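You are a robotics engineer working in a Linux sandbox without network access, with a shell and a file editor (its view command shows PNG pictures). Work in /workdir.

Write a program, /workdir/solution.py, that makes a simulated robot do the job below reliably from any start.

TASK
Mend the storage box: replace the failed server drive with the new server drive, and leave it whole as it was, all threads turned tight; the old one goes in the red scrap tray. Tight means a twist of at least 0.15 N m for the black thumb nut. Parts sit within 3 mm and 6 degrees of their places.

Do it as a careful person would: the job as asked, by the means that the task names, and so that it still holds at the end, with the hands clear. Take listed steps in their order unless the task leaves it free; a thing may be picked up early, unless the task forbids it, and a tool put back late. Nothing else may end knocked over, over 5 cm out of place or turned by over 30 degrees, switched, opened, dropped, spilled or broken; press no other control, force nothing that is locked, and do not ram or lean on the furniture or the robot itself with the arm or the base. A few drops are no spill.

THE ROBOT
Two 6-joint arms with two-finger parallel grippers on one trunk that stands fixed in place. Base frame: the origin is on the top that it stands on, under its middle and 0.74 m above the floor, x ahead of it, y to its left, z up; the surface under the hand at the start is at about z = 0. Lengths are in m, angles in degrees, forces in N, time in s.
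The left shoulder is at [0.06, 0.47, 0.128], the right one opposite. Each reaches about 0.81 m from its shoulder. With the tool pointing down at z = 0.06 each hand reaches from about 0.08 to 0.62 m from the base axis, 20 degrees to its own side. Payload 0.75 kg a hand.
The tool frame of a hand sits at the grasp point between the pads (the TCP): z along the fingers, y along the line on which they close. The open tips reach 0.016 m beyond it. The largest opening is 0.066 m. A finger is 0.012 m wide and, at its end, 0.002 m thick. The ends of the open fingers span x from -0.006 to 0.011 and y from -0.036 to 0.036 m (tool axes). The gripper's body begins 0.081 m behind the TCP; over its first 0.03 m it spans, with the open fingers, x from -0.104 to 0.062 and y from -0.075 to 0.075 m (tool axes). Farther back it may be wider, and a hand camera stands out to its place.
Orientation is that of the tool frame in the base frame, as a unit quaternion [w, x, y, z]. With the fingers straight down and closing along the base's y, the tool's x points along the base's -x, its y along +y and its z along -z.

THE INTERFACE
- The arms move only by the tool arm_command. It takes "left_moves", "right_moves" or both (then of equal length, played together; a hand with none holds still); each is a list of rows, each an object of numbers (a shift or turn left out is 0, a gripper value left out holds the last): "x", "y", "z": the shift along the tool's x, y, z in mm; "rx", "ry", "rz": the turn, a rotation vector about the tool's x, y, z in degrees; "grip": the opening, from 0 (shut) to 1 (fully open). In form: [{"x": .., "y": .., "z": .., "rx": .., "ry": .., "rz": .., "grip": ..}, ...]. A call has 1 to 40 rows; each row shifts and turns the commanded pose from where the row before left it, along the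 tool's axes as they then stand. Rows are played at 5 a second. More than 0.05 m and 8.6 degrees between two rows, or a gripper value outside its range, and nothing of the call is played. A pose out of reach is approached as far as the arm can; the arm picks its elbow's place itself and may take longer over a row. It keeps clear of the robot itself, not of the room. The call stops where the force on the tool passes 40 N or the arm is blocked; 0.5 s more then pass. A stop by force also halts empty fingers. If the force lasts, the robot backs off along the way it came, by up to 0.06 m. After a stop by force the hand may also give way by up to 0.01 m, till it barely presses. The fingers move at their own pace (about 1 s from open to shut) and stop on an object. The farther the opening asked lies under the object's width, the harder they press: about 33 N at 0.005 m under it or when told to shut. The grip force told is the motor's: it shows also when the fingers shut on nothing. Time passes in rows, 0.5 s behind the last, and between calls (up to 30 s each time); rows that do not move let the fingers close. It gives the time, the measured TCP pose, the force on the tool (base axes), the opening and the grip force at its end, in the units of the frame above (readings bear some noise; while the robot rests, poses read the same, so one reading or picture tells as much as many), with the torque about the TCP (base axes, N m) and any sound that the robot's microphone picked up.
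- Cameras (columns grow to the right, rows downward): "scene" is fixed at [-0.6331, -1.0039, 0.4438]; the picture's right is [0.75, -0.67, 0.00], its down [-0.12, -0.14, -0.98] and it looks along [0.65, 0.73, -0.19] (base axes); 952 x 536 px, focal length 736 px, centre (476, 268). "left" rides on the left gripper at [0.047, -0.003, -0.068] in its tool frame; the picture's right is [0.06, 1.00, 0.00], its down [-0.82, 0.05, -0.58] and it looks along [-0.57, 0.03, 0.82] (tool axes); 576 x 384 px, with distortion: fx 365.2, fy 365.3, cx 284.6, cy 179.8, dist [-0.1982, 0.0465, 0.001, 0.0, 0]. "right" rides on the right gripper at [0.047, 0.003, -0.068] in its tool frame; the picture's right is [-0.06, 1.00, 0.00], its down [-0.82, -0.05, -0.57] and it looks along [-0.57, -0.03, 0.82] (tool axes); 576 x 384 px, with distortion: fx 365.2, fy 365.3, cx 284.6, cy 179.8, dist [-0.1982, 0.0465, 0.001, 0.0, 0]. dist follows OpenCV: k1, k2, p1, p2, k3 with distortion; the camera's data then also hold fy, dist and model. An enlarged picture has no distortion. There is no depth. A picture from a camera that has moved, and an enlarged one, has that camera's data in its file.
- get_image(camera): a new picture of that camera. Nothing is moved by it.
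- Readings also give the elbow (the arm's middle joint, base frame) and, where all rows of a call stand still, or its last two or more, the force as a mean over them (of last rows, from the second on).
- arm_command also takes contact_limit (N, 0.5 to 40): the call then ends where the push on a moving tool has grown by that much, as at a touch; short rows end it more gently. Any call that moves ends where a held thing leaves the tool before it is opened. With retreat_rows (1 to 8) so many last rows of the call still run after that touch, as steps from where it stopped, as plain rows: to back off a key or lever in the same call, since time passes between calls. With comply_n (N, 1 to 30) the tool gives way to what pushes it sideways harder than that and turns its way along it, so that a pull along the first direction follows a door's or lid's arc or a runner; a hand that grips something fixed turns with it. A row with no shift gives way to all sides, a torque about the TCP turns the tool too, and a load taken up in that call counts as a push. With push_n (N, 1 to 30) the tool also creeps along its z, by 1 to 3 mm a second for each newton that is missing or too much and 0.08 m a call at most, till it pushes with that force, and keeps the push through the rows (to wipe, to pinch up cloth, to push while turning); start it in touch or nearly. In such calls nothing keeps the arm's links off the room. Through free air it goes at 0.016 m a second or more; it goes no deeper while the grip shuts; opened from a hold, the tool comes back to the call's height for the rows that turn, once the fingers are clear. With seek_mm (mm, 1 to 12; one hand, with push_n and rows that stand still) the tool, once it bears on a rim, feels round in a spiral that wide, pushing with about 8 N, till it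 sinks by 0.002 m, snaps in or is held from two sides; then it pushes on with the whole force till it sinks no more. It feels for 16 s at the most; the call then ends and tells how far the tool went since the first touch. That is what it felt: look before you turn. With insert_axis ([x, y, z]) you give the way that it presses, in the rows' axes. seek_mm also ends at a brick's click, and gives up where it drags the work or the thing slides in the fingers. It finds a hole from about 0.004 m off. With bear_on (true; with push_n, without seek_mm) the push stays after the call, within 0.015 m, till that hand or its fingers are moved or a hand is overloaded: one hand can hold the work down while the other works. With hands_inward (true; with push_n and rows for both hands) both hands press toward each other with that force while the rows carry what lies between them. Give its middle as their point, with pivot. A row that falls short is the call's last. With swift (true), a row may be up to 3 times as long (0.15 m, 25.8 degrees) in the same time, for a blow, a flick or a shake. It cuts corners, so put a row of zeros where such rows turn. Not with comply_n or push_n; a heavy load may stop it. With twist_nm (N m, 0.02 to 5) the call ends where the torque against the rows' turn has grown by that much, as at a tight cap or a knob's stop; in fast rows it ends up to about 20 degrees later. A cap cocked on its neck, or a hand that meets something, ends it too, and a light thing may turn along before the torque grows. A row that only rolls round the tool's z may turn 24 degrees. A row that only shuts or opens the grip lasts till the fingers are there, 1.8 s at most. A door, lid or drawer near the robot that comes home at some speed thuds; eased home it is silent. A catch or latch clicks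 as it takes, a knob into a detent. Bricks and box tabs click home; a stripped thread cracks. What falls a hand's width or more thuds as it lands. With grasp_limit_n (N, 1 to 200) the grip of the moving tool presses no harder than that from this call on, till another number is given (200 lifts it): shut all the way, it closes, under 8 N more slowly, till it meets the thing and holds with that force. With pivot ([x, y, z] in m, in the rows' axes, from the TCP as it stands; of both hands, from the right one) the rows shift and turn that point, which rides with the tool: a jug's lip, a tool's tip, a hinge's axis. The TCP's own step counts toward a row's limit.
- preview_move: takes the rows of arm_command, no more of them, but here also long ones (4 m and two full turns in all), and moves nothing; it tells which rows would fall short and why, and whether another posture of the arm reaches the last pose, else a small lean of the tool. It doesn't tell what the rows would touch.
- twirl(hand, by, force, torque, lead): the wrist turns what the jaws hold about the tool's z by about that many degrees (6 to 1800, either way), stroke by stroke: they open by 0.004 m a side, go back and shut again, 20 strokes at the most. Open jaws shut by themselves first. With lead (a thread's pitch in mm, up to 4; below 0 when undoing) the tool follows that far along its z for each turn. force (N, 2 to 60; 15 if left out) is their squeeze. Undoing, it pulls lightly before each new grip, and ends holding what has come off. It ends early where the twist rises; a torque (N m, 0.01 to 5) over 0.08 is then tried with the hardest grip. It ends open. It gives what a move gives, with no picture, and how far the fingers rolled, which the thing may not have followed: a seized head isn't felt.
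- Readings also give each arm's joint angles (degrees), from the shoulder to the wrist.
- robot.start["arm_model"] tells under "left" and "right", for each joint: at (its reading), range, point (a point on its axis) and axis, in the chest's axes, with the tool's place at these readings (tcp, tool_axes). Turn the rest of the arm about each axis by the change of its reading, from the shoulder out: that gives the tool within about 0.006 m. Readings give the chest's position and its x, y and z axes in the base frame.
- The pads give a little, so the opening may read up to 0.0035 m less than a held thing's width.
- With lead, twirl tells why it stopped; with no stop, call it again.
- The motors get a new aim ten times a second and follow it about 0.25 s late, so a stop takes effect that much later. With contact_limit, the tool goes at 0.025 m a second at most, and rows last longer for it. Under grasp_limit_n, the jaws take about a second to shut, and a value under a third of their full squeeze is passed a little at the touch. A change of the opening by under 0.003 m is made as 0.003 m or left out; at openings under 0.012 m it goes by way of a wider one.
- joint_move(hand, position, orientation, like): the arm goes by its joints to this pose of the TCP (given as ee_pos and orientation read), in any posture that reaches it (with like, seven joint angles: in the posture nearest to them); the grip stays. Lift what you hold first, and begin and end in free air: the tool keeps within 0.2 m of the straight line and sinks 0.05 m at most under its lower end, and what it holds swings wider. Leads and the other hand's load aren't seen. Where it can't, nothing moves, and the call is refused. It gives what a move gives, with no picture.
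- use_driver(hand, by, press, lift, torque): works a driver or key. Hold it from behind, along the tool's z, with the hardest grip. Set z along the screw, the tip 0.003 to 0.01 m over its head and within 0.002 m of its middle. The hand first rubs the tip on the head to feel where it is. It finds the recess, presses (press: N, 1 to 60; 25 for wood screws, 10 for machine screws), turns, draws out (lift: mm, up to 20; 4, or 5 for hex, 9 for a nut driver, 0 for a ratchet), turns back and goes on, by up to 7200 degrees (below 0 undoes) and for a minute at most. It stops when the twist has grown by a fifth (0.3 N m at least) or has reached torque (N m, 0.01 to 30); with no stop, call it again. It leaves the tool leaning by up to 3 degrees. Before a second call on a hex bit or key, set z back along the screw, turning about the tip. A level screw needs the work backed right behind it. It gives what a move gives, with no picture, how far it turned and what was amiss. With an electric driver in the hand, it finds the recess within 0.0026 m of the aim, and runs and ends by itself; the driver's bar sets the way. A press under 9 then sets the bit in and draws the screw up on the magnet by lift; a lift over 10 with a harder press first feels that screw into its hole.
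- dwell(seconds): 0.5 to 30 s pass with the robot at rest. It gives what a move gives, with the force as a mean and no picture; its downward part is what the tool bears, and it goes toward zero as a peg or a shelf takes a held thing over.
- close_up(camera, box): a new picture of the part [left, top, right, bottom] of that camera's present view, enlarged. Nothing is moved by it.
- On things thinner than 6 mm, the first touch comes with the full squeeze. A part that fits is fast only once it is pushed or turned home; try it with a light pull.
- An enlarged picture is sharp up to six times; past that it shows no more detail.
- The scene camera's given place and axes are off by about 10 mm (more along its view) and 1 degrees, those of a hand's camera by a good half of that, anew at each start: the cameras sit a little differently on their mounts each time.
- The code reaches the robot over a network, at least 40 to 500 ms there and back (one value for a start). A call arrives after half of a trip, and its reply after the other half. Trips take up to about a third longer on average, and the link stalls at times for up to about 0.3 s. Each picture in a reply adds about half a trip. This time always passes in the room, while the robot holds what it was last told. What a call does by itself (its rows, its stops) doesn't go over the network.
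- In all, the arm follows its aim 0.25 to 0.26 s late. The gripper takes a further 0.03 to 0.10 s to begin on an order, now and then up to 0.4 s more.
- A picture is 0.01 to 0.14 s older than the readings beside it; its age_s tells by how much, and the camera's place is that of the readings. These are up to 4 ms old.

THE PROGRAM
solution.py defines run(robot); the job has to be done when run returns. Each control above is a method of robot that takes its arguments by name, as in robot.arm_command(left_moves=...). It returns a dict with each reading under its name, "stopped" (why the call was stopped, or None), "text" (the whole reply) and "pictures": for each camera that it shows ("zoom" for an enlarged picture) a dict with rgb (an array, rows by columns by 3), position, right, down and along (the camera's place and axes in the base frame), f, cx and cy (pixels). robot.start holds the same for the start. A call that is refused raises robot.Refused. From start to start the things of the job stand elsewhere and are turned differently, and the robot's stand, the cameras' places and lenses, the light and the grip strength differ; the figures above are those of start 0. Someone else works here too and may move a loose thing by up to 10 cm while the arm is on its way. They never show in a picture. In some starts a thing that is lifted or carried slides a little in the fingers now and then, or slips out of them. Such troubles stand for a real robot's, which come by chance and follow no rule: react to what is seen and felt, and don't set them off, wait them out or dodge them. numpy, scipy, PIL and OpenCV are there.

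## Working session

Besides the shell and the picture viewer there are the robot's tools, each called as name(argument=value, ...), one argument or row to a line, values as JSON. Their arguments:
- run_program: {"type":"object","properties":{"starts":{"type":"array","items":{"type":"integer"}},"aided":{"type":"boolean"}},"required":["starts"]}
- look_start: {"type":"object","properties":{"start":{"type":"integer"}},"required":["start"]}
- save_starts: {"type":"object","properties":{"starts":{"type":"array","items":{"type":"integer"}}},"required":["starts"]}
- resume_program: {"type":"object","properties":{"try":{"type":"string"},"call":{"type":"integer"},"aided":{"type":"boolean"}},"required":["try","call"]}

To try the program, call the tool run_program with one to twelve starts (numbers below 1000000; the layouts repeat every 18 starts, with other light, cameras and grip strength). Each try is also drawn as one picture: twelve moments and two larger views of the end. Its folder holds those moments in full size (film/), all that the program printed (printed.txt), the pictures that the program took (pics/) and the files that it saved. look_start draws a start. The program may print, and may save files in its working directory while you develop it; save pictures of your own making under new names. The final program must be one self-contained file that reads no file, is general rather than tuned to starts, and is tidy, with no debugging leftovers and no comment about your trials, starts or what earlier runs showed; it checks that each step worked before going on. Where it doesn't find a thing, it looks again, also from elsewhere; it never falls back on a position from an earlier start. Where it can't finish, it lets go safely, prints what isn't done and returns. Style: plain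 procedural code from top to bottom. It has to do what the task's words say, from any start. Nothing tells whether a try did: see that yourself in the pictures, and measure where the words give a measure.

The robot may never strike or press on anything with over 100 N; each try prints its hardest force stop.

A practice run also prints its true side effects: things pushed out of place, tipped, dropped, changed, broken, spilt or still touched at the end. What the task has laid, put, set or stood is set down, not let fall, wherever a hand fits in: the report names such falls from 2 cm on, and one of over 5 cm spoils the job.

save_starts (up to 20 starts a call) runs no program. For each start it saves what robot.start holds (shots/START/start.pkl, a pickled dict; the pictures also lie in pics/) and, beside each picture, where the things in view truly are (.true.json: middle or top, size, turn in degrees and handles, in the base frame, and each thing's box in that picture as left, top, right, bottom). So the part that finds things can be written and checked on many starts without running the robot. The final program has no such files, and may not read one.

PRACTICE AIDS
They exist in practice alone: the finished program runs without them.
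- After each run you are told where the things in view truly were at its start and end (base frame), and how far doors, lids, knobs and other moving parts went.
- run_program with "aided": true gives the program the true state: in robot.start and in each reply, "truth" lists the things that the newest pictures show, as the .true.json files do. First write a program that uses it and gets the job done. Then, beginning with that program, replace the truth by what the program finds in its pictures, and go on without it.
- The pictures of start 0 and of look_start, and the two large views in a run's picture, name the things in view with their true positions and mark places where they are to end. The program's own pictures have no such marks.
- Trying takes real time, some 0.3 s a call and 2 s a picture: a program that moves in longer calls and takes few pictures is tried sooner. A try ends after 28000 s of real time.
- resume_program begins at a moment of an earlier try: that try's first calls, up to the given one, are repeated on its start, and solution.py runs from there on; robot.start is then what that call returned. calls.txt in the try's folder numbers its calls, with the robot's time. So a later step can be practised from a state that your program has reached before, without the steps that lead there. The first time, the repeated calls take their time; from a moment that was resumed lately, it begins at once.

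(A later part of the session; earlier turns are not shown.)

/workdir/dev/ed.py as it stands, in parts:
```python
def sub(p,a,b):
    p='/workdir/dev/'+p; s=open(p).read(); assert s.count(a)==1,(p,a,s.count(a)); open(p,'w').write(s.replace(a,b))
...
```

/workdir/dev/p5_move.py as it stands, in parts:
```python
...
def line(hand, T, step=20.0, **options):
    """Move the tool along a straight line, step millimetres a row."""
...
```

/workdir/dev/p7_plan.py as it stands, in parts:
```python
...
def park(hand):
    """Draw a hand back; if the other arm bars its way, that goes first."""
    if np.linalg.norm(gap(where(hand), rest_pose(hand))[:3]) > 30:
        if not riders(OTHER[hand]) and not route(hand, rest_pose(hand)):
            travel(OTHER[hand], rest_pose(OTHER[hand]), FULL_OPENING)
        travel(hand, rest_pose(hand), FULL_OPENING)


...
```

```bash
cd /workdir/dev; sed -n 1,270p p8_skills.py
```

```text
# ---------------------------------------------------------------- looking

def survey(shift=0.0):
    """Take pictures all over the table from high above it."""
    pics = []
    for hand in SIDE:
        for k, (x, y) in enumerate(((0.26 - shift, 0.46), (0.38, 0.22 + shift), (0.16 + shift, 0.1))):
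            for turn in (-135, -45, 45, 135)[::(-1)**k]:
                swing(hand, [upright(hand, [x, y * SIDE[hand], 0.32], turn + 600 * shift)], FULL_OPENING)
                pics.append(picture(hand))
        swing(hand, [rest_pose(hand)])
    return pics


def middle_of(name):
    """The middle of a part's upper half, and the distance from which it fits well into a picture."""
    corners = lattice(assembly(name), 1)
    low, high = corners.min(0), corners.max(0)
    return apply(where(name), low + (high - low) * [0.5, 0.5, 0.75]), 0.16 + 0.4 * (high - low)[:2].max()


def look_at(hand, name, earlier=(), faces=0):
    """A picture of a part from where the hand sees most of it, and from another side than the earlier pictures.

    With faces, views along the part's x are preferred: they show the drives' labels.
    """
    if not riders(OTHER[hand]):
        park(OTHER[hand])
    target, distance = middle_of(name)
    sides = [unit(inv(pic["eye"])[:3, 3] - target) for pic in earlier if pic["hand"] == hand]

    def worth(T):
        side = unit((T @ S[hand]["mount"])[:3, 3] - target)
        new = min([0.8] + [np.linalg.norm(side - other) for other in sides])
        return edges_from(hand, T, name) * new * (1 + faces * (side @ where(name)[:3, 0])**2)

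    poses = viewpoints(hand, target, distance, (-15, 5, 25))
    if not poses:
        return []
    travel(hand, max(poses, key=worth), FULL_OPENING)
    return [picture(hand)]


def nearer_hands(name):
    return sorted(SIDE, key=lambda hand: np.linalg.norm(where(name)[:3, 3] - shoulder(hand)))


def locate(name, hand=None):
    """Find a part where it was last seen, else round about there, else anywhere on the table."""
    hand = hand or nearer_hands(name)[0]
    seated = S["parts"][name]["owner"] == "chassis"
    name = "chassis" if seated else name
    loosen(name, [3, 3, 0.2, 0.1, 0.1, 2])
    pics, feet = [], (0, 0.004) if "drive" in name else (0,)
    for looker in (hand, hand, OTHER[hand]):
        new = look_at(looker, name, pics)
        pics += new
        if new and (see(new[0], name, 0.72) or len(pics) > 1 and identify(name, pics, feet)):
            return
    for looker in SIDE:
        park(looker)
    if not identify(name, pics + survey(), feet):
        raise Trouble("the %s can't be found" % name)


def watch(hand, name, axis):
    """Bring the other hand to where it sees both the box and the part held over it, looking along an axis of the box."""
    other, target = OTHER[hand], apply(where("chassis"), [0, 0, 0.14])

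    def worth(T):
        across = abs(unit((T @ S[other]["mount"])[:3, 3] - target) @ where("chassis")[:3, axis])
        return edges_from(other, T, name) * edges_from(other, T, "chassis")**0.5 * (0.1 + across**2)

    poses = viewpoints(other, target, 0.27, (10, 25, 40, 55))
    if poses:
        travel(other, max(poses, key=worth), FULL_OPENING)
    return [hand] + [other] * bool(poses)


def check_hold(name, hands):
    """Measure anew how a part sits in the fingers; the cameras of these hands look at it, and at the box if it is near."""
    hand = S["parts"][name]["owner"]
    pics = [picture(looker) for looker in hands]
    near = np.linalg.norm(where(name)[:2, 3] - where("chassis")[:2, 3]) < 0.12
    before = best = (-1, S["x"], S["P"])
    for slip, trust in ((0.7, 1), (4, 0.96)):
        S["x"], S["P"] = before[1].copy(), before[2].copy()
        give(name, hand, slip)
        matched = trust * sum(found["count"] for found in [see(pic, name, 0.6) for pic in pics] if found)
        if matched > best[0]:
            best = (matched, S["x"], S["P"])
    S["x"], S["P"] = best[1:]
    loosen("chassis", [0.4, 0.4, 0, 0, 0, 0.15])
    for pic in pics if near else ():
        see(pic, "chassis", 0.6)


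def give(name, hand, slip):
    """Allow for a held part having slid in the plane of the pads, and turned about the line between them."""
    k, T = S["block"][name], S["parts"][name]["pose"]
    ways = np.array([offset(T, nudge(e) @ T) for e in np.diag([1, 0.1, 1, 0.15, 1.5, 0.15]) * 0.01]) * 100 * slip
    S["P"][np.ix_(k, k)] += ways.T @ ways


# ---------------------------------------------------------------- taking and setting down

def carrying(name, pose):
    """The tool pose that puts a held part at a pose."""
    return pose @ inv(S["parts"][name]["pose"] @ nudge(value(name)))


def glance(hand, name, least):
    """Tell whether a part shows right under the hand, and refine its place."""
    pic, seated = picture(hand), S["parts"][name]["owner"] == "chassis"
    loosen("chassis" if seated else name, [1, 1, 0, 0, 0, 0.5])
    return any([seated and see(pic, "chassis"), see(pic, name, least)])


def reach_for(hand, name, hold):
    """Bring the open fingers round a part, looking on the way; close by, the hand's shadow hides some of its edges."""
    def grasp(height=0.0):
        return raised(where(name) @ hold, height)

    park(OTHER[hand])
    travel(hand, lifted(hand, grasp(), grasp()[2, 3] + 0.05), GRIP[name]["opening"])
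    for height, least in ((0.022, 0.55), (0, 0.48), (None, 0.4)):
        if not glance(hand, name, least):
            raise Trouble("the %s isn't where it was" % name)
        if height is not None:
            line(hand, grasp(height), 8)
            settle(hand, lambda: grasp(height), [1, 1, 2 if height else 1, 0.7, 0.7, 1], tries=5)


def close_on(hand, name):
    set_grip(hand, 0)
    if not holding(hand, name):
        set_grip(hand, GRIP[name]["opening"])
        raise Trouble("the fingers didn't close on the " + name)


def pull(hand, name, start, forces):
    """Pull a part straight up from the tool pose start, harder and harder; tells whether it came along."""
    q = readings_for(hand, start)
    for force in forces:
        S["heard"], free_rise = "", gap(forward(hand, q + leaning_on(hand, [0, 0, force])), forward(hand, q))[2]
        stopped, rise = bear(hand, q, force), gap(where(hand), start)[2]
        trace('pull', force, gap(where(hand), start), 'of %.0f' % free_rise, S["reply"][hand + "_contact_force"], S[hand]["width"])
        if not holding(hand, name):
            return False
        if S["heard"] or rise > 0.6 * free_rise:
            bear(hand, readings_for(hand, raised(start, rise / 1000)), 0)
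            return True
        if stopped:
            break
    bear(hand, q, 0)
    return False


def hold_down(hand, T):
    """Lean on the box with the shut fingertips, at the tool pose T in the box's frame."""
    for k in range(3):
        (line if k else travel)(hand, run_up(where("chassis") @ T)[k], opening=0)
        see(picture(hand), "chassis", 0.6)
    settle(hand, lambda: run_up(where("chassis") @ T)[-1], [1.5, 1.5, 4, 2, 2, 2], tries=4)
    line(hand, raised(where("chassis") @ T, -0.004), 3, free=False, contact_limit=6)
    bear(hand, S[hand]["q"], -30)
    trace('held down', offset(where("chassis") @ T, where(hand)), S["reply"][hand + "_contact_force"])


def unplug(hand, name):
    """Pull a drive off its plug; if that takes more than the box weighs, the other hand holds the box down."""
    start, held, other = where(hand), inv(where(hand)) @ where(name), OTHER[hand]
    free = pull(hand, name, start, (10, 14, 18))
    T = None if free or not holding(hand, name) else pressing_pose(other)
    if T is not None:
        hold_down(other, inv(where("chassis")) @ T)
        free = pull(hand, name, start, (24, 29, 34, 39, 44))
        bear(other, S[other]["q"], 0)
        for pose in run_up(T)[::-2]:
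            line(other, pose, 10, free=False)
        park(other)
    if not free:
        S["barred"] = [(hand, name, "chassis")] * (T is None and holding(hand, name))
        set_grip(hand, GRIP[name]["opening"])
        line(hand, raised(where(hand), 0.04), 8)
        raise Trouble("the %s doesn't come free" % name)
    put(name, held, [1, 0.3, 1, 0.4, 1, 0.4], hand)


def pick(hand, name, hold):
    """Take a part and lift it clear of where it was."""
    seated = S["parts"][name]["owner"] == "chassis"
    reach_for(hand, name, hold)
    close_on(hand, name)
    start = where(hand)
    if seated and "drive" in name:
        unplug(hand, name)
    else:
        hand_to(name, hand, [0.4, 0.4, 0.4, 0.4, 0.4, 0.4])
    line(hand, raised(start, GRIP[name]["lift"] if seated else 0.04), 5)
    check_hold(name, [hand])


def let_go(hand, name, owner=None):
    """Open the fingers and draw them straight up off a part."""
    hand_to(name, owner, [0.7, 0.7, 1, 0.5, 0.5, 0.5])
    set_grip(hand, GRIP[name]["opening"])
    line(hand, lifted(hand, where(hand), where(hand)[2, 3] + 0.045), 8)


def set_down(hand, name, pose):
    travel(hand, carrying(name, raised(pose, 0.04)))
    check_hold(name, [hand])
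    line(hand, carrying(name, raised(pose, 0.008)), 8)
    settle(hand, lambda: carrying(name, raised(pose, 0.008)), [3, 3, 1.5, 0.8, 0.8, 3], tries=4)
    line(hand, carrying(name, raised(pose, -0.0015)), 3, free=False, contact_limit=12)
    let_go(hand, name)
    put(name, flat(*where(name)[:2, 3], heading(where(name)), pose[2, 3]), [1.5, 1.5, 0.5, 0.2, 0.2, 1])
    if not see(picture(hand), name, 0.6):
        locate(name, hand)


def lay_aside(hand, name, goals=()):
    set_down(hand, name, free_spot(hand, name, goals))


def fetch(name, goals):
    """Take a part with a hand that reaches one of the goals(), if need be by way of the table; gives hand and goal."""
    for _ in range(2):
        choice = choose_grasp(name, where(name), goals())
        locate(name, choice and choice[0])
        choice = choose_grasp(name, where(name), goals())
        if choice:
            pick(choice[0], name, choice[1])
            return choice[0], choice[2]
        choice = choose_grasp(name, where(name))
        if not choice:
            break
        pick(choice[0], name, choice[1])
        lay_aside(choice[0], name, goals())
    raise Trouble("the %s is out of reach" % name)


def seat_of(name, height=0.0):
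    return where("chassis") @ raised(S["seat"][name], height)


def off_seat(name):
    """How far a part lies from its seat."""
    return offset(seat_of(name), where(name))


def feel_about(hand, T, force, width):
    """Lean on what lies under the tool pose T and rub to and fro, so that a hole finds its rod."""
    out = unit((T[:3, 3] - shoulder(hand)) * [1, 1, 0])
    side, lean = np.cross([0, 0, 1], out), leaning_on(hand, [0, 0, -force])
    path = [readings_for(hand, T), readings_for(hand, T) + lean]
    for k in range(1, 33):
        shift = min(1, k / 8) * np.sin(k * np.pi / 2) * out + np.interp(k, [0, 8, 24, 32], [0, 1, -1, 0]) * side
        path.append(readings_for(hand, frame(width * shift) @ T) + lean)
    play(hand, path, free=False)


# ---------------------------------------------------------------- the steps of the job

def take_off(name):
    """Lift the hood, the fan bridge or the clamp bar off the rods and lay it on the table."""
    if S["parts"][name]["owner"] != "chassis":
```

```bash
cd /workdir/dev; sed -n 271,530p p8_skills.py
```

```text
        return locate(name)
    hand, _ = fetch(name, tuple)
    lay_aside(hand, name)


def put_on(name):
    """Thread the clamp bar, the fan bridge or the hood onto the rods and let it down to its seat."""
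    hand, _ = fetch(name, lambda: [seat_of(name)])
    tips, holes = ON_RODS[name], [[s * ROD, 0, 0.155 - S["seat"][name][2, 3] - ON_RODS[name]] for s in BOTH]

    def over(height):
        return carrying(name, seat_of(name, height))

    def sunk():
        return 0.155 - apply(inv(where("chassis")) @ where(name), holes)[:, 2].max()

    travel(hand, over(GRIP[name]["lift"]))
    lookers = watch(hand, name, 1)
    check_hold(name, lookers)
    settle(hand, lambda: over(GRIP[name]["lift"]), [2, 2, 5, 1, 1, 0.7], tries=4)
    for attempt in range(6):
        line(hand, over(tips + 0.005), 6, free=False)
        check_hold(name, lookers)
        settle(hand, lambda: over(tips + 0.003), [0.8, 0.8, 1.5, 0.6, 0.4, 0.3], tries=6)
        feel_about(hand, over(tips), 2.5 + 0.3 * attempt, 0.002 + 0.0004 * attempt)
        line(hand, over(tips - 0.003), 2, free=False)
        check_hold(name, lookers)
        if sunk() > 0.0015:
            break
    else:
        line(hand, over(GRIP[name]["lift"]), 6, free=False)
        park(OTHER[hand])
        raise Trouble("the %s doesn't go onto the rods" % name)
    line(hand, over(-0.001), 3, free=False, contact_limit=12)
    let_go(hand, name, "chassis")
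    confirm_seat(name, lookers)


def looks_seated(name, pics):
    """Measure a part and the box, each by itself, and tell whether the part lies on its seat."""
    hand_to(name, None, [1, 1, 2, 1, 1, 0.5])
    loosen("chassis", [1, 1, 0, 0, 0, 0.4])
    seen = [(see(pic, "chassis"), see(pic, name, 0.6))[1] for pic in pics]
    hand_to(name, "chassis", FIXED)
    trace('seat', off_seat(name))
    return any(seen) and (np.abs(off_seat(name)) < [6, 6, 3, 2, 1.5, 3]).all()


def confirm_seat(name, lookers):
    """Check that a part has come all the way down, where rods or guides centre it; from then on it counts as seated."""
    pics = [picture(looker) for looker in lookers]
    further = (looks_seated(name, look_at(hand, name, pics)) for hand in nearer_hands("chassis"))
    if not looks_seated(name, pics) and not any(further):
        raise Trouble("the %s isn't in its place" % name)
    absorb("chassis", name, ORIGIN, S["seat"][name], np.diag([1, 1, 1, 1, 1, 4.0]))
    put(name, S["seat"][name], SEATED, "chassis")


def grip_nut(hand, name, turn):
    """Turn the open fingers back round a nut, till the wrist stands at turn, centre them on it and shut them."""
    def grasp():
        return upright(hand, apply(where(name), [0, 0, GRIP[name]["height"]]), turn)

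    set_grip(hand, 0.036)
    roll(hand, S[hand]["q"][5] * SIDE[hand] - readings_for(hand, grasp())[5] * SIDE[hand])
    glance(hand, name, 0.5)
    settle(hand, grasp, [0.8, 0.8, 1, 0.6, 0.6, 6], tries=5)
    close_on(hand, name)


def turn_nut(hand, name, turn, pause=0):
    torque = roll(hand, turn, pause)
    part = S["parts"][name]
    part["pose"] = raised(part["pose"], -PITCH * turn / 360)
    part["pose"][2, 3] = np.clip(part["pose"][2, 3], 0.151, 0.156)
    return torque


def comes_off(hand):
    """Pull lightly at a nut, again and again; one that its thread still holds is left as it was."""
    start, q = where(hand), S[hand]["q"]
    for force in (2, 2, 3, 3, 3):
        rise = gap(where(hand), start)[2] / 1000
        play(hand, [readings_for(hand, raised(start, rise + 0.0015)) + leaning_on(hand, [0, 0, force])], free=False)
        trace('pull', force, gap(where(hand), start)[:3], S["reply"][hand + "_contact_force"])
        if gap(where(hand), start)[2] > 3.5:
            return True
    play(hand, [q], free=False)
    return False


def reach_for_nut(name, turn):
    """Bring a hand round a nut that is on its rod; gives that hand."""
    choice = choose_grasp(name, where(name))
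    locate(name, choice and choice[0])
    choice = choose_grasp(name, where(name))
    if not choice:
        raise Trouble("the %s is out of reach" % name)
    grasp = upright(choice[0], apply(where(name), [0, 0, GRIP[name]["height"]]), turn)
    reach_for(choice[0], name, inv(where(name)) @ grasp)
    return choice[0]


def unscrew(name):
    """Undo a thumb nut and lay it on the table."""
    if S["parts"][name]["owner"] != "chassis":
        return locate(name)
    hand = reach_for_nut(name, -STROKE / 2)
    for _ in range(16):
        grip_nut(hand, name, -STROKE / 2)
        turn_nut(hand, name, -STROKE)
        if S["parts"][name]["pose"][2, 3] > 0.1545 and holding(hand, name) and comes_off(hand):
            break
    else:
        raise Trouble("the %s doesn't come off" % name)
    put(name, inv(raised(downward(ORIGIN, 0), GRIP[name]["height"])), [1, 0.3, 1, 0.5, 0.5, 0], hand)
    line(hand, raised(where(hand), GRIP[name]["lift"]), 5)
    lay_aside(hand, name)


def start_nut(name):
    """Set a thumb nut on its rod and turn it till the thread holds it; gives the hand that is still on it."""
    hand, _ = fetch(name, lambda: [seat_of(name) @ flat(0, 0, yaw) for yaw in range(0, 360, 60)])

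    def over(height):
        T = upright(hand, seat_of(name, 0.006 + height)[:3, 3], STROKE / 2)
        return frame(-T[:3, :3] @ (inv(where(hand)) @ where(name))[:3, 3]) @ T

    travel(hand, over(0.02))
    for attempt in range(5):
        check_hold(name, [hand])
        held = inv(where(hand)) @ where(name)
        if np.linalg.norm(held[:2, 3]) > 0.003 or held[2, 2] > -np.cos(np.radians(5)):
            raise Trouble("the %s sits askew in the fingers" % name)
        line(hand, over(0.004), 5)
        settle(hand, lambda: over(0.003), [0.6, 0.6, 1.5, 0.6, 0.6, 6], tries=6)
        line(hand, over(0), free=False)
        play(hand, [readings_for(hand, over(-0.0005)) + leaning_on(hand, [0, 0, -3])], free=False)
        trace('nut down', off_seat(name), S["reply"][hand + "_contact_force"])
        if attempt:
            feel_about(hand, over(-0.0005), 3, 0.001 + 0.0005 * attempt)
        roll(hand, STROKE)
        if not comes_off(hand):
            put(name, raised(S["seat"][name], 0.0045), SEATED, "chassis")
            return hand
        line(hand, raised(where(hand), 0.012), 5)
        swing(hand, [over(0.015)])
    raise Trouble("the %s doesn't take the thread" % name)


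def screw_on(name):
    """Put a thumb nut on its rod and turn it till the twist has risen enough over that of the free thread."""
    hand = reach_for_nut(name, STROKE / 2) if S["parts"][name]["owner"] == "chassis" else start_nut(name)
    running, enough, rises = S["running"].setdefault((hand, name), []), TIGHT, [0, 0]
    for _ in range(16):
        grip_nut(hand, name, STROKE / 2)
        turned, peak = 0, 0
        while turned < STROKE:
            step = 10 if max(rises[-4:]) > 0.07 else 100 if S["parts"][name]["pose"][2, 3] > 0.1522 else 30
            step = min(step, STROKE - turned)
            twist, turned = turn_nut(hand, name, step, 2), turned + step
            running += [min(twist, 0.15)] * (len(running) < 12)
            rises.append(twist - np.median(running))
            peak = max(peak, rises[-1])
            trace('twist %s %d %d %.2f %.2f w %.4f' % (name, _, turned, twist, rises[-1], S[hand]["width"]))
            if sorted(rises)[-3] > enough:  # single readings are noisy
                set_grip(hand, GRIP[name]["opening"])
                line(hand, raised(where(hand), 0.04), 8)
                return confirm_seat(name, [hand])
            if S[hand]["width"] < 0.0207 or peak > max(0.15, rises[-1] + 0.12):  # the fingers slide: grip anew
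                enough = max(enough - 0.015, 0.18)
                break
    raise Trouble("the %s doesn't get tight" % name)


def find_failed_drive():
    """Tell the bay of the drive with the red stripe, and which way the drives' labels face."""
    pics, stripe = [], [[0, y, 0.1] for y in np.linspace(-0.025, 0.025, 9)]
    for hand in nearer_hands("chassis") * 3:
        for pic in look_at(hand, "chassis", pics, 20 * bool(pics)):
            see(pic, "chassis")
            pics.append(dict(pic, eye=inv(where(hand + " camera"))))
        red = [count_colour(pics, apply(where(bay), stripe), "red")[1].sum() for bay in BAYS]
        label = dark_share(BAYS[0], -1, pics) - dark_share(BAYS[-1], 1, pics)
        trace('red', red, 'label', label)
        if sorted(red)[-1] > 6 + 2 * sorted(red)[-2] and abs(label) > 0.25:
            break
    else:
        raise Trouble("the failed drive can't be told from the others")
    for bay in BAYS:
        S["seat"][bay] = SEAT[bay] @ flat(0, 0, 180 * (label < 0))
        put(bay, S["seat"][bay], SEATED, "chassis")
    bay = BAYS[int(np.argmax(red))]
    del S["parts"][bay]
    S["seat"]["old drive"] = S["seat"]["new drive"] = S["seat"][bay]
    put("old drive", S["seat"][bay], SEATED, "chassis")


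def tray_spots():
    return [where("tray") @ flat(x, y, yaw, 0.004)
            for x, y in ((0, 0), (-0.02, -0.035), (-0.02, 0.035), (0.02, -0.035), (0.02, 0.035)) for yaw in range(0, 360, 45)]


def scrap_old_drive():
    """Pull the failed drive and stand it in the tray."""
    locate("tray")
    hand, spot = fetch("old drive", tray_spots)
    spot = inv(where("tray")) @ spot
    travel(hand, carrying("old drive", where("tray") @ raised(spot, 0.05)))
    if not see(picture(hand), "tray", 0.6):
        raise Trouble("the tray isn't where it was")
    set_down(hand, "old drive", where("tray") @ spot)


def fit_new_drive():
    """Slide the new drive into the empty bay and press it home."""
    name = "new drive"
    hand, _ = fetch(name, lambda: [seat_of(name)])

    def over(height):
        return carrying(name, seat_of(name, height))

    travel(hand, over(GRIP[name]["lift"]))
    lookers = watch(hand, name, 0)
    heights = [GRIP[name]["lift"], 0.065]
    for attempt in range(5):
        for height in heights:
            line(hand, over(height), 8, free=False)
            check_hold(name, lookers)
            settle(hand, lambda: over(height), [1, 1, 4, 0.7, 0.7, 1], [0, 0, 0.1], tries=5)
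        S["heard"] = ""
        line(hand, over(0.002), 5, free=False, contact_limit=12)
        if off_seat(name)[2] > 6:
            feel_about(hand, over(off_seat(name)[2] / 1000), 4, 0.003 + 0.0007 * attempt)
            line(hand, over(0.002), 5, free=False, contact_limit=12 + 2 * attempt)
        if off_seat(name)[2] < 6:
            break
        heights = [off_seat(name)[2] / 1000 + 0.006]
    else:
        line(hand, over(GRIP[name]["lift"]), 6, free=False)
        raise Trouble("the new drive doesn't go into its bay")
    for force in (12, 18, 24, 30, 35, 40, 45):
        stopped = bear(hand, readings_for(hand, over(0)), -force)
        trace('push', force, off_seat(name), S["reply"][hand + "_contact_force"], S["heard"])
        if S["heard"] or stopped:
            break
    snapped = bool(S["heard"])
    bear(hand, readings_for(hand, over(0)), 0)
    let_go(hand, name, "chassis")
    confirm_seat(name, lookers)
    if not snapped:
        raise Trouble("the new drive hasn't snapped home")
```

```bash
cd /workdir/dev; cat > /tmp/e.py <<'EOF'
from ed import *
sub('p8_skills.py','''            line(other, pose, 10, free=False)
        park(other)
    if not free:
''','''            line(other, pose, 10, free=False)
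    if not free:
''')
sub('p8_skills.py','''    put(name, held, [1, 0.3, 1, 0.4, 1, 0.4], hand)


def pick''','''    put(name, held, [1, 0.3, 1, 0.4, 1, 0.4], hand)
    park(other)


def pick''')
EOF
PYTHONPATH=/workdir/dev python3 /tmp/e.py; cat ed.py; cat t_sum.py; ./snap.sh
```

```text
def sub(p,a,b):
    p='/workdir/dev/'+p; s=open(p).read(); assert s.count(a)==1,(p,a,s.count(a)); open(p,'w').write(s.replace(a,b))
def cut(p,a,b,new):
    p='/workdir/dev/'+p; s=open(p).read(); assert s.count(a)==1,(p,a,s.count(a)); i=s.index(a); j=s.index(b,i) if b else len(s); open(p,'w').write(s[:i]+new+s[j:])
# summary of runs: troubles, stops, wiggles, twists, worst truth errors
import sys,re,glob
for d in sorted(sum([glob.glob('/workdir/runs/%s*'%a) for a in sys.argv[1:]],[])):
    try: L=open(d+'/trace.txt').read().split('\n')
    except Exception: continue
    out=[]; st=None; feels={}; tw={}; push=[]; stops=[]; rej=0
    for l in L:
        m=re.search(r'==== STEP (\d+)',l)
        if m: st=int(m.group(1))
        if 'feel_about' in l: feels[st]=feels.get(st,0)+1
        if re.match(r'\s*twist',l): a=l.split(); tw.setdefault(st,[]).append('%s:%s:%s'%(a[3],a[4],a[6]))
        if re.match(r'\s*push',l): push.append(l.split()[1])
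        if 'STOPPED' in l and 'changed by as much' not in l: stops.append('s%d %s'%(st,re.sub(r'stopped in row|; the comm.*','',l.strip())[:90]))
        if 'TROUBLE' in l: out.append('s%d %s'%(st,l.strip()[8:70]))
    print(d.split('/')[-1],'feels',{k:v for k,v in feels.items() if v>1 or k>13},'push',push[-1:],'tw',[' '.join(v[-3:]) for v in tw.values()])
    for s in stops+out: print('     ',s)
/workdir/snaps/29084658
```

run_program(
  starts=[57,59,66,67,8,17,81,82,83,84,85,86],
  aided=true,
)

```text
start 57: the program ran to its end; ended at 2513 s after 1102 calls; force stops 0; side effects: none; picture: runs/045_start57/film.png
truly, at the start (base frame, m): storage box chassis middle [0.113, 0.199, 0.079], turned -82.0 degrees; storage box hood middle [0.113, 0.199, 0.125], turned -82.0 degrees; new server drive middle [0.258, -0.045, 0.054], turned -90.0 degrees; black thumb nut middle [0.1, 0.288, 0.158], turned -82.0 degrees; black thumb nut middle [0.125, 0.11, 0.158], turned -82.0 degrees; scrap tray top [0.33, 0.337, 0.004], turned -89.0 degrees; red scrap tray middle [0.33, 0.337, 0.018], turned -89.0 degrees; leaflet middle [0.461, -0.166, 0.133], turned -75.0 degrees
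truly, at the end (base frame, m): storage box chassis middle [0.113, 0.199, 0.079], turned -82.0 degrees; orange clamp bar middle [0.113, 0.199, 0.123], turned -82.0 degrees; fan bridge middle [0.113, 0.199, 0.139], turned -82.0 degrees; storage box hood middle [0.72, 0.391, 0.051], turned -125.0 degrees; server drive middle [0.105, 0.253, 0.066], turned -82.0 degrees; server drive middle [0.11, 0.217, 0.066], turned -82.0 degrees; new server drive middle [0.115, 0.181, 0.066], turned -82.0 degrees; server drive middle [0.12, 0.146, 0.066], turned -82.0 degrees; black thumb nut middle [0.365, 0.553, 0.008], turned 71.0 degrees; black thumb nut middle [0.287, 0.695, 0.008], turned 78.0 degrees; failed server drive middle [0.33, 0.336, 0.054], turned -89.0 degrees; scrap tray top [0.33, 0.337, 0.004], turned -89.0 degrees; red scrap tray middle [0.33, 0.337, 0.018], turned -89.0 degrees; leaflet middle [0.461, -0.166, 0.133], turned -75.0 degrees
step 4 #337 Trouble: the hood can't be found
step 4 #393 Trouble: the hood can't be found
step 4 #449 Trouble: the hood can't be found
step 4 #505 Trouble: the hood can't be found
step 13 #855 Trouble: the hood is out of reach
step 13 #915 Trouble: the hood can't be found
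step 13 #975 Trouble: the hood can't be found
step 13 #979 Trouble: the hood is out of reach
step 13 #1040 Trouble: the hood is out of reach
step 13 #1101 Trouble: the hood can't be found
Not done: putting on the hood, tightening the left nut, tightening the right nut, drawing back the hands

start 59: the program ran to its end; ended at 1384 s after 731 calls; force stops 0; side effects: none; picture: runs/045_start59/film.png
truly, at the start (base frame, m): storage box chassis middle [0.161, -0.027, 0.079], turned -82.0 degrees; storage box hood middle [0.161, -0.027, 0.125], turned -82.0 degrees; new server drive middle [0.258, -0.195, 0.054], turned -90.0 degrees; black thumb nut middle [0.148, 0.062, 0.158], turned -82.0 degrees; black thumb nut middle [0.174, -0.116, 0.158], turned -82.0 degrees; scrap tray top [0.36, 0.135, 0.004], turned -180.0 degrees; red scrap tray middle [0.36, 0.135, 0.018], turned -180.0 degrees; leaflet middle [0.494, -0.255, 0.133], turned -76.0 degrees
truly, at the end (base frame, m): storage box chassis middle [0.161, -0.027, 0.079], turned -81.0 degrees; storage box hood middle [0.16, -0.028, 0.125], turned -81.0 degrees; black thumb nut middle [0.148, 0.062, 0.158], turned -45.0 degrees; black thumb nut middle [0.174, -0.116, 0.159], turned -134.0 degrees; failed server drive middle [0.38, 0.099, 0.054], turned 136.0 degrees; scrap tray top [0.361, 0.136, 0.004], turned -180.0 degrees; leaflet middle [0.494, -0.255, 0.133], turned -76.0 degrees
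The box is mended.

start 66: the program ran to its end; ended at 2596 s after 1084 calls; force stops 0; side effects: none; picture: runs/045_start66/film.png
truly, at the start (base frame, m): storage box chassis middle [0.183, -0.048, 0.079], turned -67.0 degrees; storage box hood middle [0.183, -0.048, 0.125], turned -67.0 degrees; new server drive middle [0.258, -0.245, 0.054], turned -90.0 degrees; black thumb nut middle [0.148, 0.035, 0.158], turned -67.0 degrees; black thumb nut middle [0.218, -0.131, 0.158], turned -67.0 degrees; scrap tray top [0.293, 0.245, 0.004], turned -90.0 degrees; red scrap tray middle [0.293, 0.245, 0.018], turned -90.0 degrees; leaflet middle [0.509, -0.315, 0.133], turned -98.0 degrees
truly, at the end (base frame, m): storage box chassis middle [0.183, -0.048, 0.079], turned -67.0 degrees; storage box hood middle [0.183, -0.048, 0.125], turned -67.0 degrees; black thumb nut middle [0.148, 0.035, 0.158], turned -28.0 degrees; black thumb nut middle [0.265, -0.382, 0.011], turned 143.0 degrees; failed server drive middle [0.295, 0.245, 0.054], turned -89.0 degrees; scrap tray top [0.293, 0.245, 0.004], turned -90.0 degrees; leaflet middle [0.509, -0.315, 0.133], turned -98.0 degrees; red scrap tray middle [0.293, 0.245, 0.018], turned -90.0 degrees
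step 3 #249 Trouble: the right nut has slipped out of the fingers
step 15 #770 Trouble: the right nut isn't where it was
step 15 #832 Trouble: the right nut isn't where it was
step 15 #894 Trouble: the right nut isn't where it was
step 15 #956 Trouble: the right nut isn't where it was
step 15 #1018 Trouble: the right nut isn't where it was
step 15 #1080 Trouble: the right nut isn't where it was
Not done: tightening the right nut, drawing back the hands

start 67: the program ran to its end; ended at 1436 s after 792 calls; force stops 0; side effects: none; picture: runs/045_start67/film.png
truly, at the start (base frame, m): storage box chassis middle [0.279, -0.038, 0.079], turned -116.0 degrees; storage box hood middle [0.279, -0.038, 0.125], turned -116.0 degrees; new server drive middle [0.208, -0.195, 0.054], turned -90.0 degrees; black thumb nut middle [0.318, 0.043, 0.158], turned -116.0 degrees; black thumb nut middle [0.24, -0.119, 0.158], turned -116.0 degrees; scrap tray top [0.265, 0.187, 0.004], turned 82.0 degrees; red scrap tray middle [0.265, 0.187, 0.018], turned 82.0 degrees; leaflet middle [0.589, -0.172, 0.133], turned -86.0 degrees
truly, at the end (base frame, m): storage box chassis middle [0.279, -0.038, 0.079], turned -116.0 degrees; storage box hood middle [0.279, -0.037, 0.125], turned -116.0 degrees; black thumb nut middle [0.319, 0.043, 0.158], turned -81.0 degrees; black thumb nut middle [0.24, -0.119, 0.158], turned 129.0 degrees; failed server drive middle [0.267, 0.183, 0.054], turned -99.0 degrees; scrap tray top [0.265, 0.187, 0.004], turned 82.0 degrees; red scrap tray middle [0.265, 0.187, 0.018], turned 82.0 degrees
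The box is mended.

start 8: the program ran to its end; ended at 1433 s after 758 calls; force stops 0; side effects: none; picture: runs/045_start8/film.png
truly, at the start (base frame, m): storage box chassis middle [0.248, -0.067, 0.079], turned -63.0 degrees; storage box hood middle [0.248, -0.067, 0.125], turned -63.0 degrees; new server drive middle [0.258, -0.245, 0.054], turned -90.0 degrees; black thumb nut middle [0.207, 0.013, 0.158], turned -63.0 degrees; black thumb nut middle [0.289, -0.147, 0.158], turned -63.0 degrees; scrap tray top [0.293, 0.245, 0.004], turned -90.0 degrees; red scrap tray middle [0.293, 0.245, 0.018], turned -90.0 degrees; leaflet middle [0.612, -0.269, 0.133], turned -81.0 degrees
truly, at the end (base frame, m): storage box chassis middle [0.248, -0.067, 0.079], turned -63.0 degrees; storage box hood middle [0.247, -0.068, 0.125], turned -63.0 degrees; black thumb nut middle [0.207, 0.013, 0.158], turned -18.0 degrees; black thumb nut middle [0.289, -0.147, 0.159], turned -114.0 degrees; failed server drive middle [0.295, 0.245, 0.054], turned -90.0 degrees; red scrap tray middle [0.293, 0.245, 0.018], turned -90.0 degrees
The box is mended.

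start 17: the program ran to its end; ended at 1728 s after 748 calls; force stops 0; side effects: none; picture: runs/045_start17/film.png
truly, at the start (base frame, m): storage box chassis middle [0.193, -0.048, 0.079], turned -111.0 degrees; storage box hood middle [0.193, -0.048, 0.125], turned -111.0 degrees; new server drive middle [0.108, -0.245, 0.054], turned -90.0 degrees; black thumb nut middle [0.225, 0.036, 0.158], turned -111.0 degrees; black thumb nut middle [0.161, -0.132, 0.158], turned -111.0 degrees; scrap tray top [0.143, 0.245, 0.004], turned -90.0 degrees; leaflet middle [0.453, -0.325, 0.133], turned -99.0 degrees; red scrap tray middle [0.143, 0.245, 0.018], turned -90.0 degrees
truly, at the end (base frame, m): storage box chassis middle [0.193, -0.048, 0.079], turned -111.0 degrees; storage box hood middle [0.191, -0.049, 0.125], turned -111.0 degrees; black thumb nut middle [0.224, 0.036, 0.158], turned -65.0 degrees; black thumb nut middle [0.161, -0.132, 0.159], turned 127.0 degrees; failed server drive middle [0.142, 0.243, 0.054], turned -45.0 degrees; scrap tray top [0.143, 0.245, 0.004], turned -90.0 degrees; leaflet middle [0.453, -0.325, 0.133], turned -99.0 degrees; red scrap tray middle [0.143, 0.245, 0.018], turned -90.0 degrees
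step 15 #630 Trouble: the right nut has slipped out of the fingers
The box is mended.

start 81: the program ran to its end; ended at 1424 s after 771 calls; force stops 0; side effects: none; picture: runs/045_start81/film.png
truly, at the start (base frame, m): storage box chassis middle [0.216, -0.059, 0.079], turned -107.0 degrees; storage box hood middle [0.216, -0.059, 0.125], turned -107.0 degrees; new server drive middle [0.158, -0.295, 0.054], turned -90.0 degrees; black thumb nut middle [0.243, 0.027, 0.158], turned -107.0 degrees; black thumb nut middle [0.19, -0.145, 0.158], turned -107.0 degrees; scrap tray top [0.193, 0.195, 0.004], turned -90.0 degrees; leaflet middle [0.606, -0.254, 0.133], turned -89.0 degrees; red scrap tray middle [0.193, 0.195, 0.018], turned -90.0 degrees
truly, at the end (base frame, m): storage box chassis middle [0.216, -0.059, 0.079], turned -107.0 degrees; storage box hood middle [0.215, -0.058, 0.125], turned -107.0 degrees; black thumb nut middle [0.242, 0.028, 0.158], turned -68.0 degrees; black thumb nut middle [0.19, -0.145, 0.159], turned -159.0 degrees; failed server drive middle [0.159, 0.175, 0.054], turned 0.0 degrees; scrap tray top [0.193, 0.195, 0.004], turned -90.0 degrees; red scrap tray middle [0.193, 0.195, 0.018], turned -90.0 degrees
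The box is mended.

start 82: the program ran to its end; ended at 1379 s after 746 calls; force stops 0; side effects: none; picture: runs/045_start82/film.png
truly, at the start (base frame, m): storage box chassis middle [0.186, -0.027, 0.079], turned -88.0 degrees; storage box hood middle [0.186, -0.027, 0.125], turned -88.0 degrees; new server drive middle [0.108, -0.295, 0.054], turned -90.0 degrees; black thumb nut middle [0.182, 0.063, 0.158], turned -88.0 degrees; black thumb nut middle [0.19, -0.117, 0.158], turned -88.0 degrees; red scrap tray middle [0.143, 0.195, 0.018], turned -90.0 degrees; leaflet middle [0.316, -0.486, 0.133], turned -84.0 degrees
truly, at the end (base frame, m): storage box chassis middle [0.186, -0.027, 0.079], turned -88.0 degrees; storage box hood middle [0.185, -0.028, 0.125], turned -88.0 degrees; black thumb nut middle [0.182, 0.063, 0.158], turned -39.0 degrees; black thumb nut middle [0.19, -0.117, 0.158], turned 168.0 degrees; failed server drive middle [0.143, 0.196, 0.054], turned 90.0 degrees; leaflet middle [0.316, -0.486, 0.133], turned -84.0 degrees; red scrap tray middle [0.143, 0.195, 0.018], turned -90.0 degrees
The box is mended.

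start 83: the program ran to its end; ended at 1572 s after 757 calls; force stops 0; side effects: none; picture: runs/045_start83/film.png
truly, at the start (base frame, m): storage box chassis middle [0.153, -0.178, 0.079], turned -48.0 degrees; storage box hood middle [0.153, -0.178, 0.125], turned -48.0 degrees; new server drive middle [0.158, -0.345, 0.054], turned -90.0 degrees; black thumb nut middle [0.092, -0.112, 0.158], turned -48.0 degrees; black thumb nut middle [0.213, -0.245, 0.158], turned -48.0 degrees; scrap tray top [0.193, 0.145, 0.004], turned -90.0 degrees; leaflet middle [0.544, -0.352, 0.133], turned -104.0 degrees
truly, at the end (base frame, m): storage box chassis middle [0.152, -0.18, 0.079], turned -49.0 degrees; storage box hood middle [0.151, -0.18, 0.125], turned -49.0 degrees; black thumb nut middle [0.092, -0.112, 0.158], turned -29.0 degrees; black thumb nut middle [0.211, -0.247, 0.159], turned -141.0 degrees; failed server drive middle [0.157, 0.124, 0.054], turned 0.0 degrees; leaflet middle [0.544, -0.352, 0.133], turned -104.0 degrees; red scrap tray middle [0.193, 0.146, 0.018], turned -90.0 degrees
The box is mended.

start 84: the program ran to its end; ended at 1514 s after 762 calls; force stops 0; side effects: none; picture: runs/045_start84/film.png
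truly, at the start (base frame, m): storage box chassis middle [0.183, -0.048, 0.079], turned -67.0 degrees; storage box hood middle [0.183, -0.048, 0.125], turned -67.0 degrees; new server drive middle [0.258, -0.245, 0.054], turned -90.0 degrees; black thumb nut middle [0.148, 0.035, 0.158], turned -67.0 degrees; black thumb nut middle [0.218, -0.131, 0.158], turned -67.0 degrees; scrap tray top [0.293, 0.245, 0.004], turned -90.0 degrees; red scrap tray middle [0.293, 0.245, 0.018], turned -90.0 degrees; leaflet middle [0.509, -0.315, 0.133], turned -98.0 degrees
truly, at the end (base frame, m): storage box chassis middle [0.183, -0.049, 0.079], turned -67.0 degrees; storage box hood middle [0.183, -0.05, 0.125], turned -67.0 degrees; black thumb nut middle [0.148, 0.034, 0.158], turned 24.0 degrees; black thumb nut middle [0.219, -0.132, 0.158], turned 151.0 degrees; failed server drive middle [0.295, 0.243, 0.054], turned -90.0 degrees; leaflet middle [0.509, -0.315, 0.133], turned -98.0 degrees; red scrap tray middle [0.295, 0.244, 0.018], turned -90.0 degrees
step 3 #246 Trouble: the right nut has slipped out of the fingers
The box is mended.

start 85: the program ran to its end; ended at 1535 s after 757 calls; force stops 0; side effects: none; picture: runs/045_start85/film.png
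truly, at the start (base frame, m): storage box chassis middle [0.279, -0.038, 0.079], turned -116.0 degrees; storage box hood middle [0.279, -0.038, 0.125], turned -116.0 degrees; new server drive middle [0.208, -0.195, 0.054], turned -90.0 degrees; black thumb nut middle [0.318, 0.043, 0.158], turned -116.0 degrees; black thumb nut middle [0.24, -0.119, 0.158], turned -116.0 degrees; scrap tray top [0.265, 0.187, 0.004], turned 82.0 degrees; red scrap tray middle [0.265, 0.187, 0.018], turned 82.0 degrees; leaflet middle [0.589, -0.172, 0.133], turned -86.0 degrees
truly, at the end (base frame, m): storage box chassis middle [0.277, -0.037, 0.079], turned -117.0 degrees; storage box hood middle [0.277, -0.036, 0.125], turned -117.0 degrees; black thumb nut middle [0.318, 0.043, 0.158], turned -74.0 degrees; black thumb nut middle [0.237, -0.117, 0.158], turned 110.0 degrees; failed server drive middle [0.265, 0.185, 0.054], turned -99.0 degrees; scrap tray top [0.265, 0.187, 0.004], turned 82.0 degrees; red scrap tray middle [0.265, 0.187, 0.018], turned 82.0 degrees
The box is mended.

start 86: the program ran to its end; ended at 1434 s after 777 calls; force stops 0; side effects: none; picture: runs/045_start86/film.png
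truly, at the start (base frame, m): storage box chassis middle [0.278, -0.048, 0.079], turned -98.0 degrees; storage box hood middle [0.278, -0.048, 0.125], turned -98.0 degrees; new server drive middle [0.158, -0.195, 0.054], turned -90.0 degrees; black thumb nut middle [0.291, 0.041, 0.158], turned -98.0 degrees; black thumb nut middle [0.266, -0.137, 0.158], turned -98.0 degrees; scrap tray top [0.237, 0.192, 0.004], turned 2.0 degrees; red scrap tray middle [0.237, 0.192, 0.018], turned 2.0 degrees; leaflet middle [0.548, -0.227, 0.133], turned -106.0 degrees
truly, at the end (base frame, m): storage box chassis middle [0.278, -0.048, 0.079], turned -98.0 degrees; storage box hood middle [0.278, -0.048, 0.125], turned -98.0 degrees; black thumb nut middle [0.291, 0.041, 0.158], turned -58.0 degrees; black thumb nut middle [0.266, -0.137, 0.159], turned 178.0 degrees; failed server drive middle [0.218, 0.155, 0.054], turned -43.0 degrees; scrap tray top [0.237, 0.192, 0.004], turned 2.0 degrees; red scrap tray middle [0.237, 0.192, 0.018], turned 2.0 degrees; leaflet middle [0.548, -0.227, 0.133], turned -106.0 degrees
The box is mended.
```

```bash
cd /workdir; python3 dev/t_sum.py 045 | cut -c1-200; awk '/STEP 4/{f=1} f{print} /TROUBLE/{if(f)exit}' runs/045_start57/trace.txt | cut -c1-220 | head -90
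```

```text
045_start17 feels {} push ['18'] tw ['6:250:0.22 6:260:0.35 6:270:0.30', '6:10:0.17 6:20:0.15 6:30:0.28']
      s15 [630 STOPPED]  17 (right hand): the held thing left the tool
      s15 the right nut has slipped out of the fingers
045_start57 feels {12: 2} push ['30'] tw []
      s4 the hood can't be found
      s4 the hood can't be found
      s4 the hood can't be found
      s4 the hood can't be found
      s13 the hood is out of reach
      s13 the hood can't be found
      s13 the hood can't be found
      s13 the hood is out of reach
      s13 the hood is out of reach
      s13 the hood can't be found
045_start59 feels {} push ['12'] tw ['7:10:0.15 7:20:0.25 7:30:0.28', '5:280:0.26 5:290:0.30 5:300:0.32']
045_start66 feels {} push ['24'] tw ['6:260:0.21 6:270:0.33 6:280:0.36']
      s3 [249 STOPPED]  13 (right hand): the held thing left the tool
      s3 the right nut has slipped out of the fingers
      s15 the right nut isn't where it was
      s15 the right nut isn't where it was
      s15 the right nut isn't where it was
      s15 the right nut isn't where it was
      s15 the right nut isn't where it was
      s15 the right nut isn't where it was
045_start67 feels {} push ['18'] tw ['6:270:0.21 6:280:0.26 6:290:0.36', '7:10:0.18 7:20:0.30 7:30:0.32']
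045_start8 feels {15: 1} push ['12'] tw ['6:260:0.27 6:270:0.22 6:280:0.36', '5:280:0.25 5:290:0.25 5:300:0.24']
045_start81 feels {} push ['18'] tw ['8:30:0.17 8:40:0.36 8:50:0.32', '5:260:0.22 5:270:0.32 5:280:0.30']
045_start82 feels {} push ['18'] tw ['6:270:0.24 6:280:0.22 6:290:0.35', '6:80:0.53 6:90:0.42 6:100:0.36']
045_start83 feels {} push ['18'] tw ['7:50:0.01 8:10:0.21 8:20:0.29', '6:10:0.26 6:20:0.26 6:30:0.27']
045_start84 feels {} push ['12'] tw ['6:250:0.27 6:260:0.26 6:270:0.30', '6:40:0.25 6:50:0.30 6:60:0.33']
      s3 [246 STOPPED]  10 (right hand): the held thing left the tool
      s3 the right nut has slipped out of the fingers
045_start85 feels {} push ['35'] tw ['6:270:0.30 6:280:0.33 6:290:0.31', '6:90:0.50 6:100:0.40 6:110:0.58']
045_start86 feels {} push ['24'] tw ['7:20:0.09 7:30:0.28 7:40:0.26', '6:30:0.21 6:40:0.13 7:10:0.23']
 ==== STEP 4 taking off the hood #257 t485
 > fetch hood . #257
  = choose_grasp hood (119 204 69 y-82 t0) -> left (0 0 103 y180 t0) (119 204 69 y-82 t0)  #257
  > locate hood left #257
    = line left (291 702 146 y179 t0) -> None [-0.2  0.1 -0.9] F[ 1.4  0.6 -0.1] w40.3 #258
    = line left (150 199 375 y-20 t15) -> None [-1.5 -0.9  0.4] F[-0.8  2.4 -2.3] w66.0 #260
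   = travel left (150 199 375 y-20 t15) -> None [-1.5 -0.9  0.4] F[-0.8  2.4 -2.3] w66.0 #260
   pic 63 l chassis 0.95 n231 e0.89 [ 0.4  1.3  1.  -0.2 -0.1 -0.2] 
  = choose_grasp hood (120 204 69 y-82 t0) -> left (0 0 103 y180 t0) (120 204 69 y-82 t0)  #261
  > pick left hood (0 0 103 y180 t0) #261
   > reach_for left hood (0 0 103 y180 t0) #261
    = travel left (121 204 222 y98 t0) -> None [ 1.4 -1.   0.7] F[-0.3  1.   0. ] w45.1 #262
    pic 64 l chassis 0.98 n107 e0.98 [ 0.4 -1.2  0.5  0.1 -0.  -0.2] 
    pic 64 l hood 1.00 n100 e1.00 [-0.1 -0.1  0.2  0.1  0.  -0. ] 
    = line left (119 204 194 y98 t0) -> None [-0.6 -2.7 -1.4] F[ 0.4 -3.5  0.4] w45.1 #264
    = settle left . -> 0.4942 [-0.3  0.1 -0.8  0.2  0.1 -0.5] #265
    pic 65 l chassis 0.98 n112 e0.99 [-0.  -0.1  0.2  0.1  0.  -0. ] 
    pic 65 l hood 1.00 n104 e1.00 [ 0.  -0.1  0.1  0.1  0.  -0. ] 
    = line left (119 204 172 y98 t0) -> None [-0.   1.8  0.3] F[-1.3  2.1 -0.9] w45.1 #267
    = settle left . -> 0.7958 [ 0.8 -0.2  0.6 -0.6 -0.2 -0.1] #268
    pic 66 l chassis 0.99 n117 e0.99 [ 0.  -0.2  0.4  0.1  0.  -0.1] 
    pic 66 l hood 1.00 n110 e1.00 [-0.1 -0.   0.2  0.1  0.  -0. ] 
   = close_on left hood -> None F[-1.4  0.8  0.9] w13.7 #270
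   = line left (120 204 272 y98 t0) -> None [ 0.4  0.8 -1.2] F[-1.5  4.2 -5.5] w13.7 #271
    pic 67 l hood 0.96 n84 e0.95 [-0.   1.2  0.  -0.3  0.1  0. ] 
    pic 67 l hood 0.68 n60 e0.67 [-2.6 -0.5  3.  -0.   0.9  0.5] 
   = check_hold hood . -> None off seat [-1.   0.7 98.8 -0.3  0.2  0.2] #272
 = free_spot left hood -> (530 500 0 y90 t0)  #272
 > set_down left hood (530 500 0 y90 t0) #272
   = line left (120 205 291 y98 t0) -> None [ 0.1 -0.8  0.2] F[-1.3 -0.2 -3.9] w13.7 #273
   = line left (530 499 143 y-90 t0) -> None [-0.1 -0.3 -7.7] F[-0.3  0.5 -4.2] w13.7 #275
  = travel left (530 499 143 y-90 t0) -> None [-0.1 -0.3 -7.7] F[-0.3  0.5 -4.2] w13.7 #275
   pic 68 l hood 1.00 n86 e1.00 [ 0.1  0.1 -0.   0.1  0.  -0. ] 
   pic 68 l hood 1.00 n87 e1.00 [ 0.2 -0.  -0.   0.2  0.1 -0. ] 
  = check_hold hood . -> None off seat [-238.8  445.8  -34.6   -0.     1.1  172.4] #276
  = line left (530 499 111 y-90 t0) -> None [ 2.  -0.3  0.6] F[ 5.7 -0.1 -2.1] w13.7 #277
  = settle left . -> 0.8602 [ 2.  -0.3  0.6 -0.1 -0.7 -0.1] #277
  = line left (530 499 102 y-90 t0) -> None [-1.3 -0.6  3. ] F[-2.3  0.1 -2.7] w13.7 #278
  > let_go left hood #278
   = line left (530 499 150 y-90 t0) -> None [-1.7  0.   0.6] F[-4.2 -0.6 -4.8] w44.6 #280
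  pic 69 l hood 0.41 n42 e0.09 [ 0.7  8.3 -1.4  0.4  0.   1.1] REJECTED
  > locate hood left #281
    [283 arm_command] heard: thud
   = travel left (556 515 323 y20 t15) -> None [ 0.2 -0.4  1.1] F[7.3 0.3 4.1] w65.5 #283
   pic 70 l hood 0.03 n4 e0.06 [-3.6  8.3 -0.   0.2  0.1 -3.5] REJECTED
   = travel left (351 494 247 y180 t25) -> None [-3.8  0.7  3.2] F[-0.9  2.3 -0.2] w65.5 #285
   pic 71 l hood 0.11 n13 e0.06 [ 0.4 -2.2  0.9 -0.2 -0.  -1.2] REJECTED
   > identify hood . 0 #286
    pic 71 l hood 0.29 n25 e0.26 [-1.3 -3.1 -0.9  0.2  0.1  3.1] REJECTED
    pic 70 l hood 0.37 n23 e0.35 [ -2.  -39.1   1.9  -0.4   0.    4.3] REJECTED
    pic 71 l hood 0.21 n19 e0.13 [ 3.9 -4.   0.3  0.  -0.1 -1.7] REJECTED
    pic 70 l hood 0.16 n12 e0.12 [  0.4 -29.2   2.4  -0.4  -0.   -1.7] REJECTED
    pic 71 l hood 0.08 n6 e0.13 [ -8.6 -11.6   1.5  -0.    0.1 -10.2] REJECTED
    pic 70 l hood 0.08 n3 e0.08 [-3.  -9.  -0.2 -0.  -0.  -0.7] REJECTED
   = travel left (260 460 320 y177 t0) -> None [ 1.8  0.3 -1.6] F[1.7 0.3 1.7] w65.5 #287
   > survey #287
   > identify hood . 0 #337
    pic 71 l hood 0.26 n24 e0.17 [-1.  -2.2 -1.6  0.3  0.1 -1.4] REJECTED
    pic 83 l hood 0.14 n5 e0.15 [ -2.  -10.3   0.5  -0.1  -0.    1.2] REJECTED
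    pic 93 r hood 0.06 n2 e0.15 [ 0.3  1.7 -0.1  0.   0.  -0.5] REJECTED
    pic 70 l hood 0.21 n17 e0.16 [ -4.1 -28.4   3.7  -0.8   0.    1.6] REJECTED
    pic 77 l hood 0.23 n18 e0.09 [ -0.  -34.9   2.8  -0.6  -0.1   0.9] REJECTED
    pic 89 r hood 0.52 n19 e0.56 [-3.2 -4.3 -1.7 -0.1  0.1 -1.7] REJECTED
    pic 76 l hood 0.02 n0 e0.08 [11.6  4.7  1.4  0.  -0.3 -0.2] REJECTED
    pic 73 l hood 0.00 n0 e0.07 [ 2.8  1.8 -0.   0.  -0.1 -0.3] REJECTED
    pic 74 l hood 0.02 n0 e0.12 [11.9  2.5  0.7  0.  -0.2  0.3] REJECTED
    pic 82 hood no edges
    pic 86 hood no edges
    pic 78 l hood 0.09 n0 e0.14 [-0.8  4.4 -0.2  0.   0.  -1.1] REJECTED
    pic 76 l hood 0.08 n4 e0.13 [-9.8  4.2  0.2  0.1  0.1  1. ] REJECTED
    pic 74 l hood 0.10 n5 e0.09 [ 1.8 -6.3 -0.6 -0.1  0.  -2.1] REJECTED
    pic 83 l hood 0.00 n0 e0.11 [-1.7  0.4 -0.4 -0.   0.  -0. ] REJECTED
    pic 70 l hood 0.00 n0 e0.08 [-0.4 -2.2 -0.3 -0.1  0.  -0.4] REJECTED
    pic 75 l hood 0.00 n0 e0.10 [ 0.7 -1.1 -0.1 -0.  -0.   0.4] REJECTED
    pic 71 l hood 0.03 n0 e0.07 [-1.7  5.  -0.5 -0.   0.1  1.5] REJECTED
    pic 71 l hood 0.30 n26 e0.25 [ 6.6 -2.2 -0.7  0.4 -0.2 -1.5] REJECTED
    pic 83 l hood 0.34 n12 e0.40 [ -0.5 -34.5   2.3  -0.4  -0.1  -5.6] REJECTED
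    pic 93 r hood 0.22 n7 e0.13 [ 3.1 -4.   2.4 -0.1 -0.2  1.7] REJECTED
    pic 77 l hood 0.39 n24 e0.32 [  5.7 -32.7   3.5  -0.5  -0.3   1.7] REJECTED
    pic 70 l hood 0.34 n22 e0.32 [  4.6 -30.3   2.9  -0.7  -0.1   1.2] REJECTED
    pic 89 r hood 0.30 n8 e0.25 [-2.6 11.6  0.8  0.1 -0.  -3.3] REJECTED
    pic 76 l hood 0.22 n6 e0.18 [ 5.1 -1.   0.9 -0.  -0.1  0.2] REJECTED
    pic 74 hood no edges
    pic 73 hood no edges
 TROUBLE the hood can't be found
```

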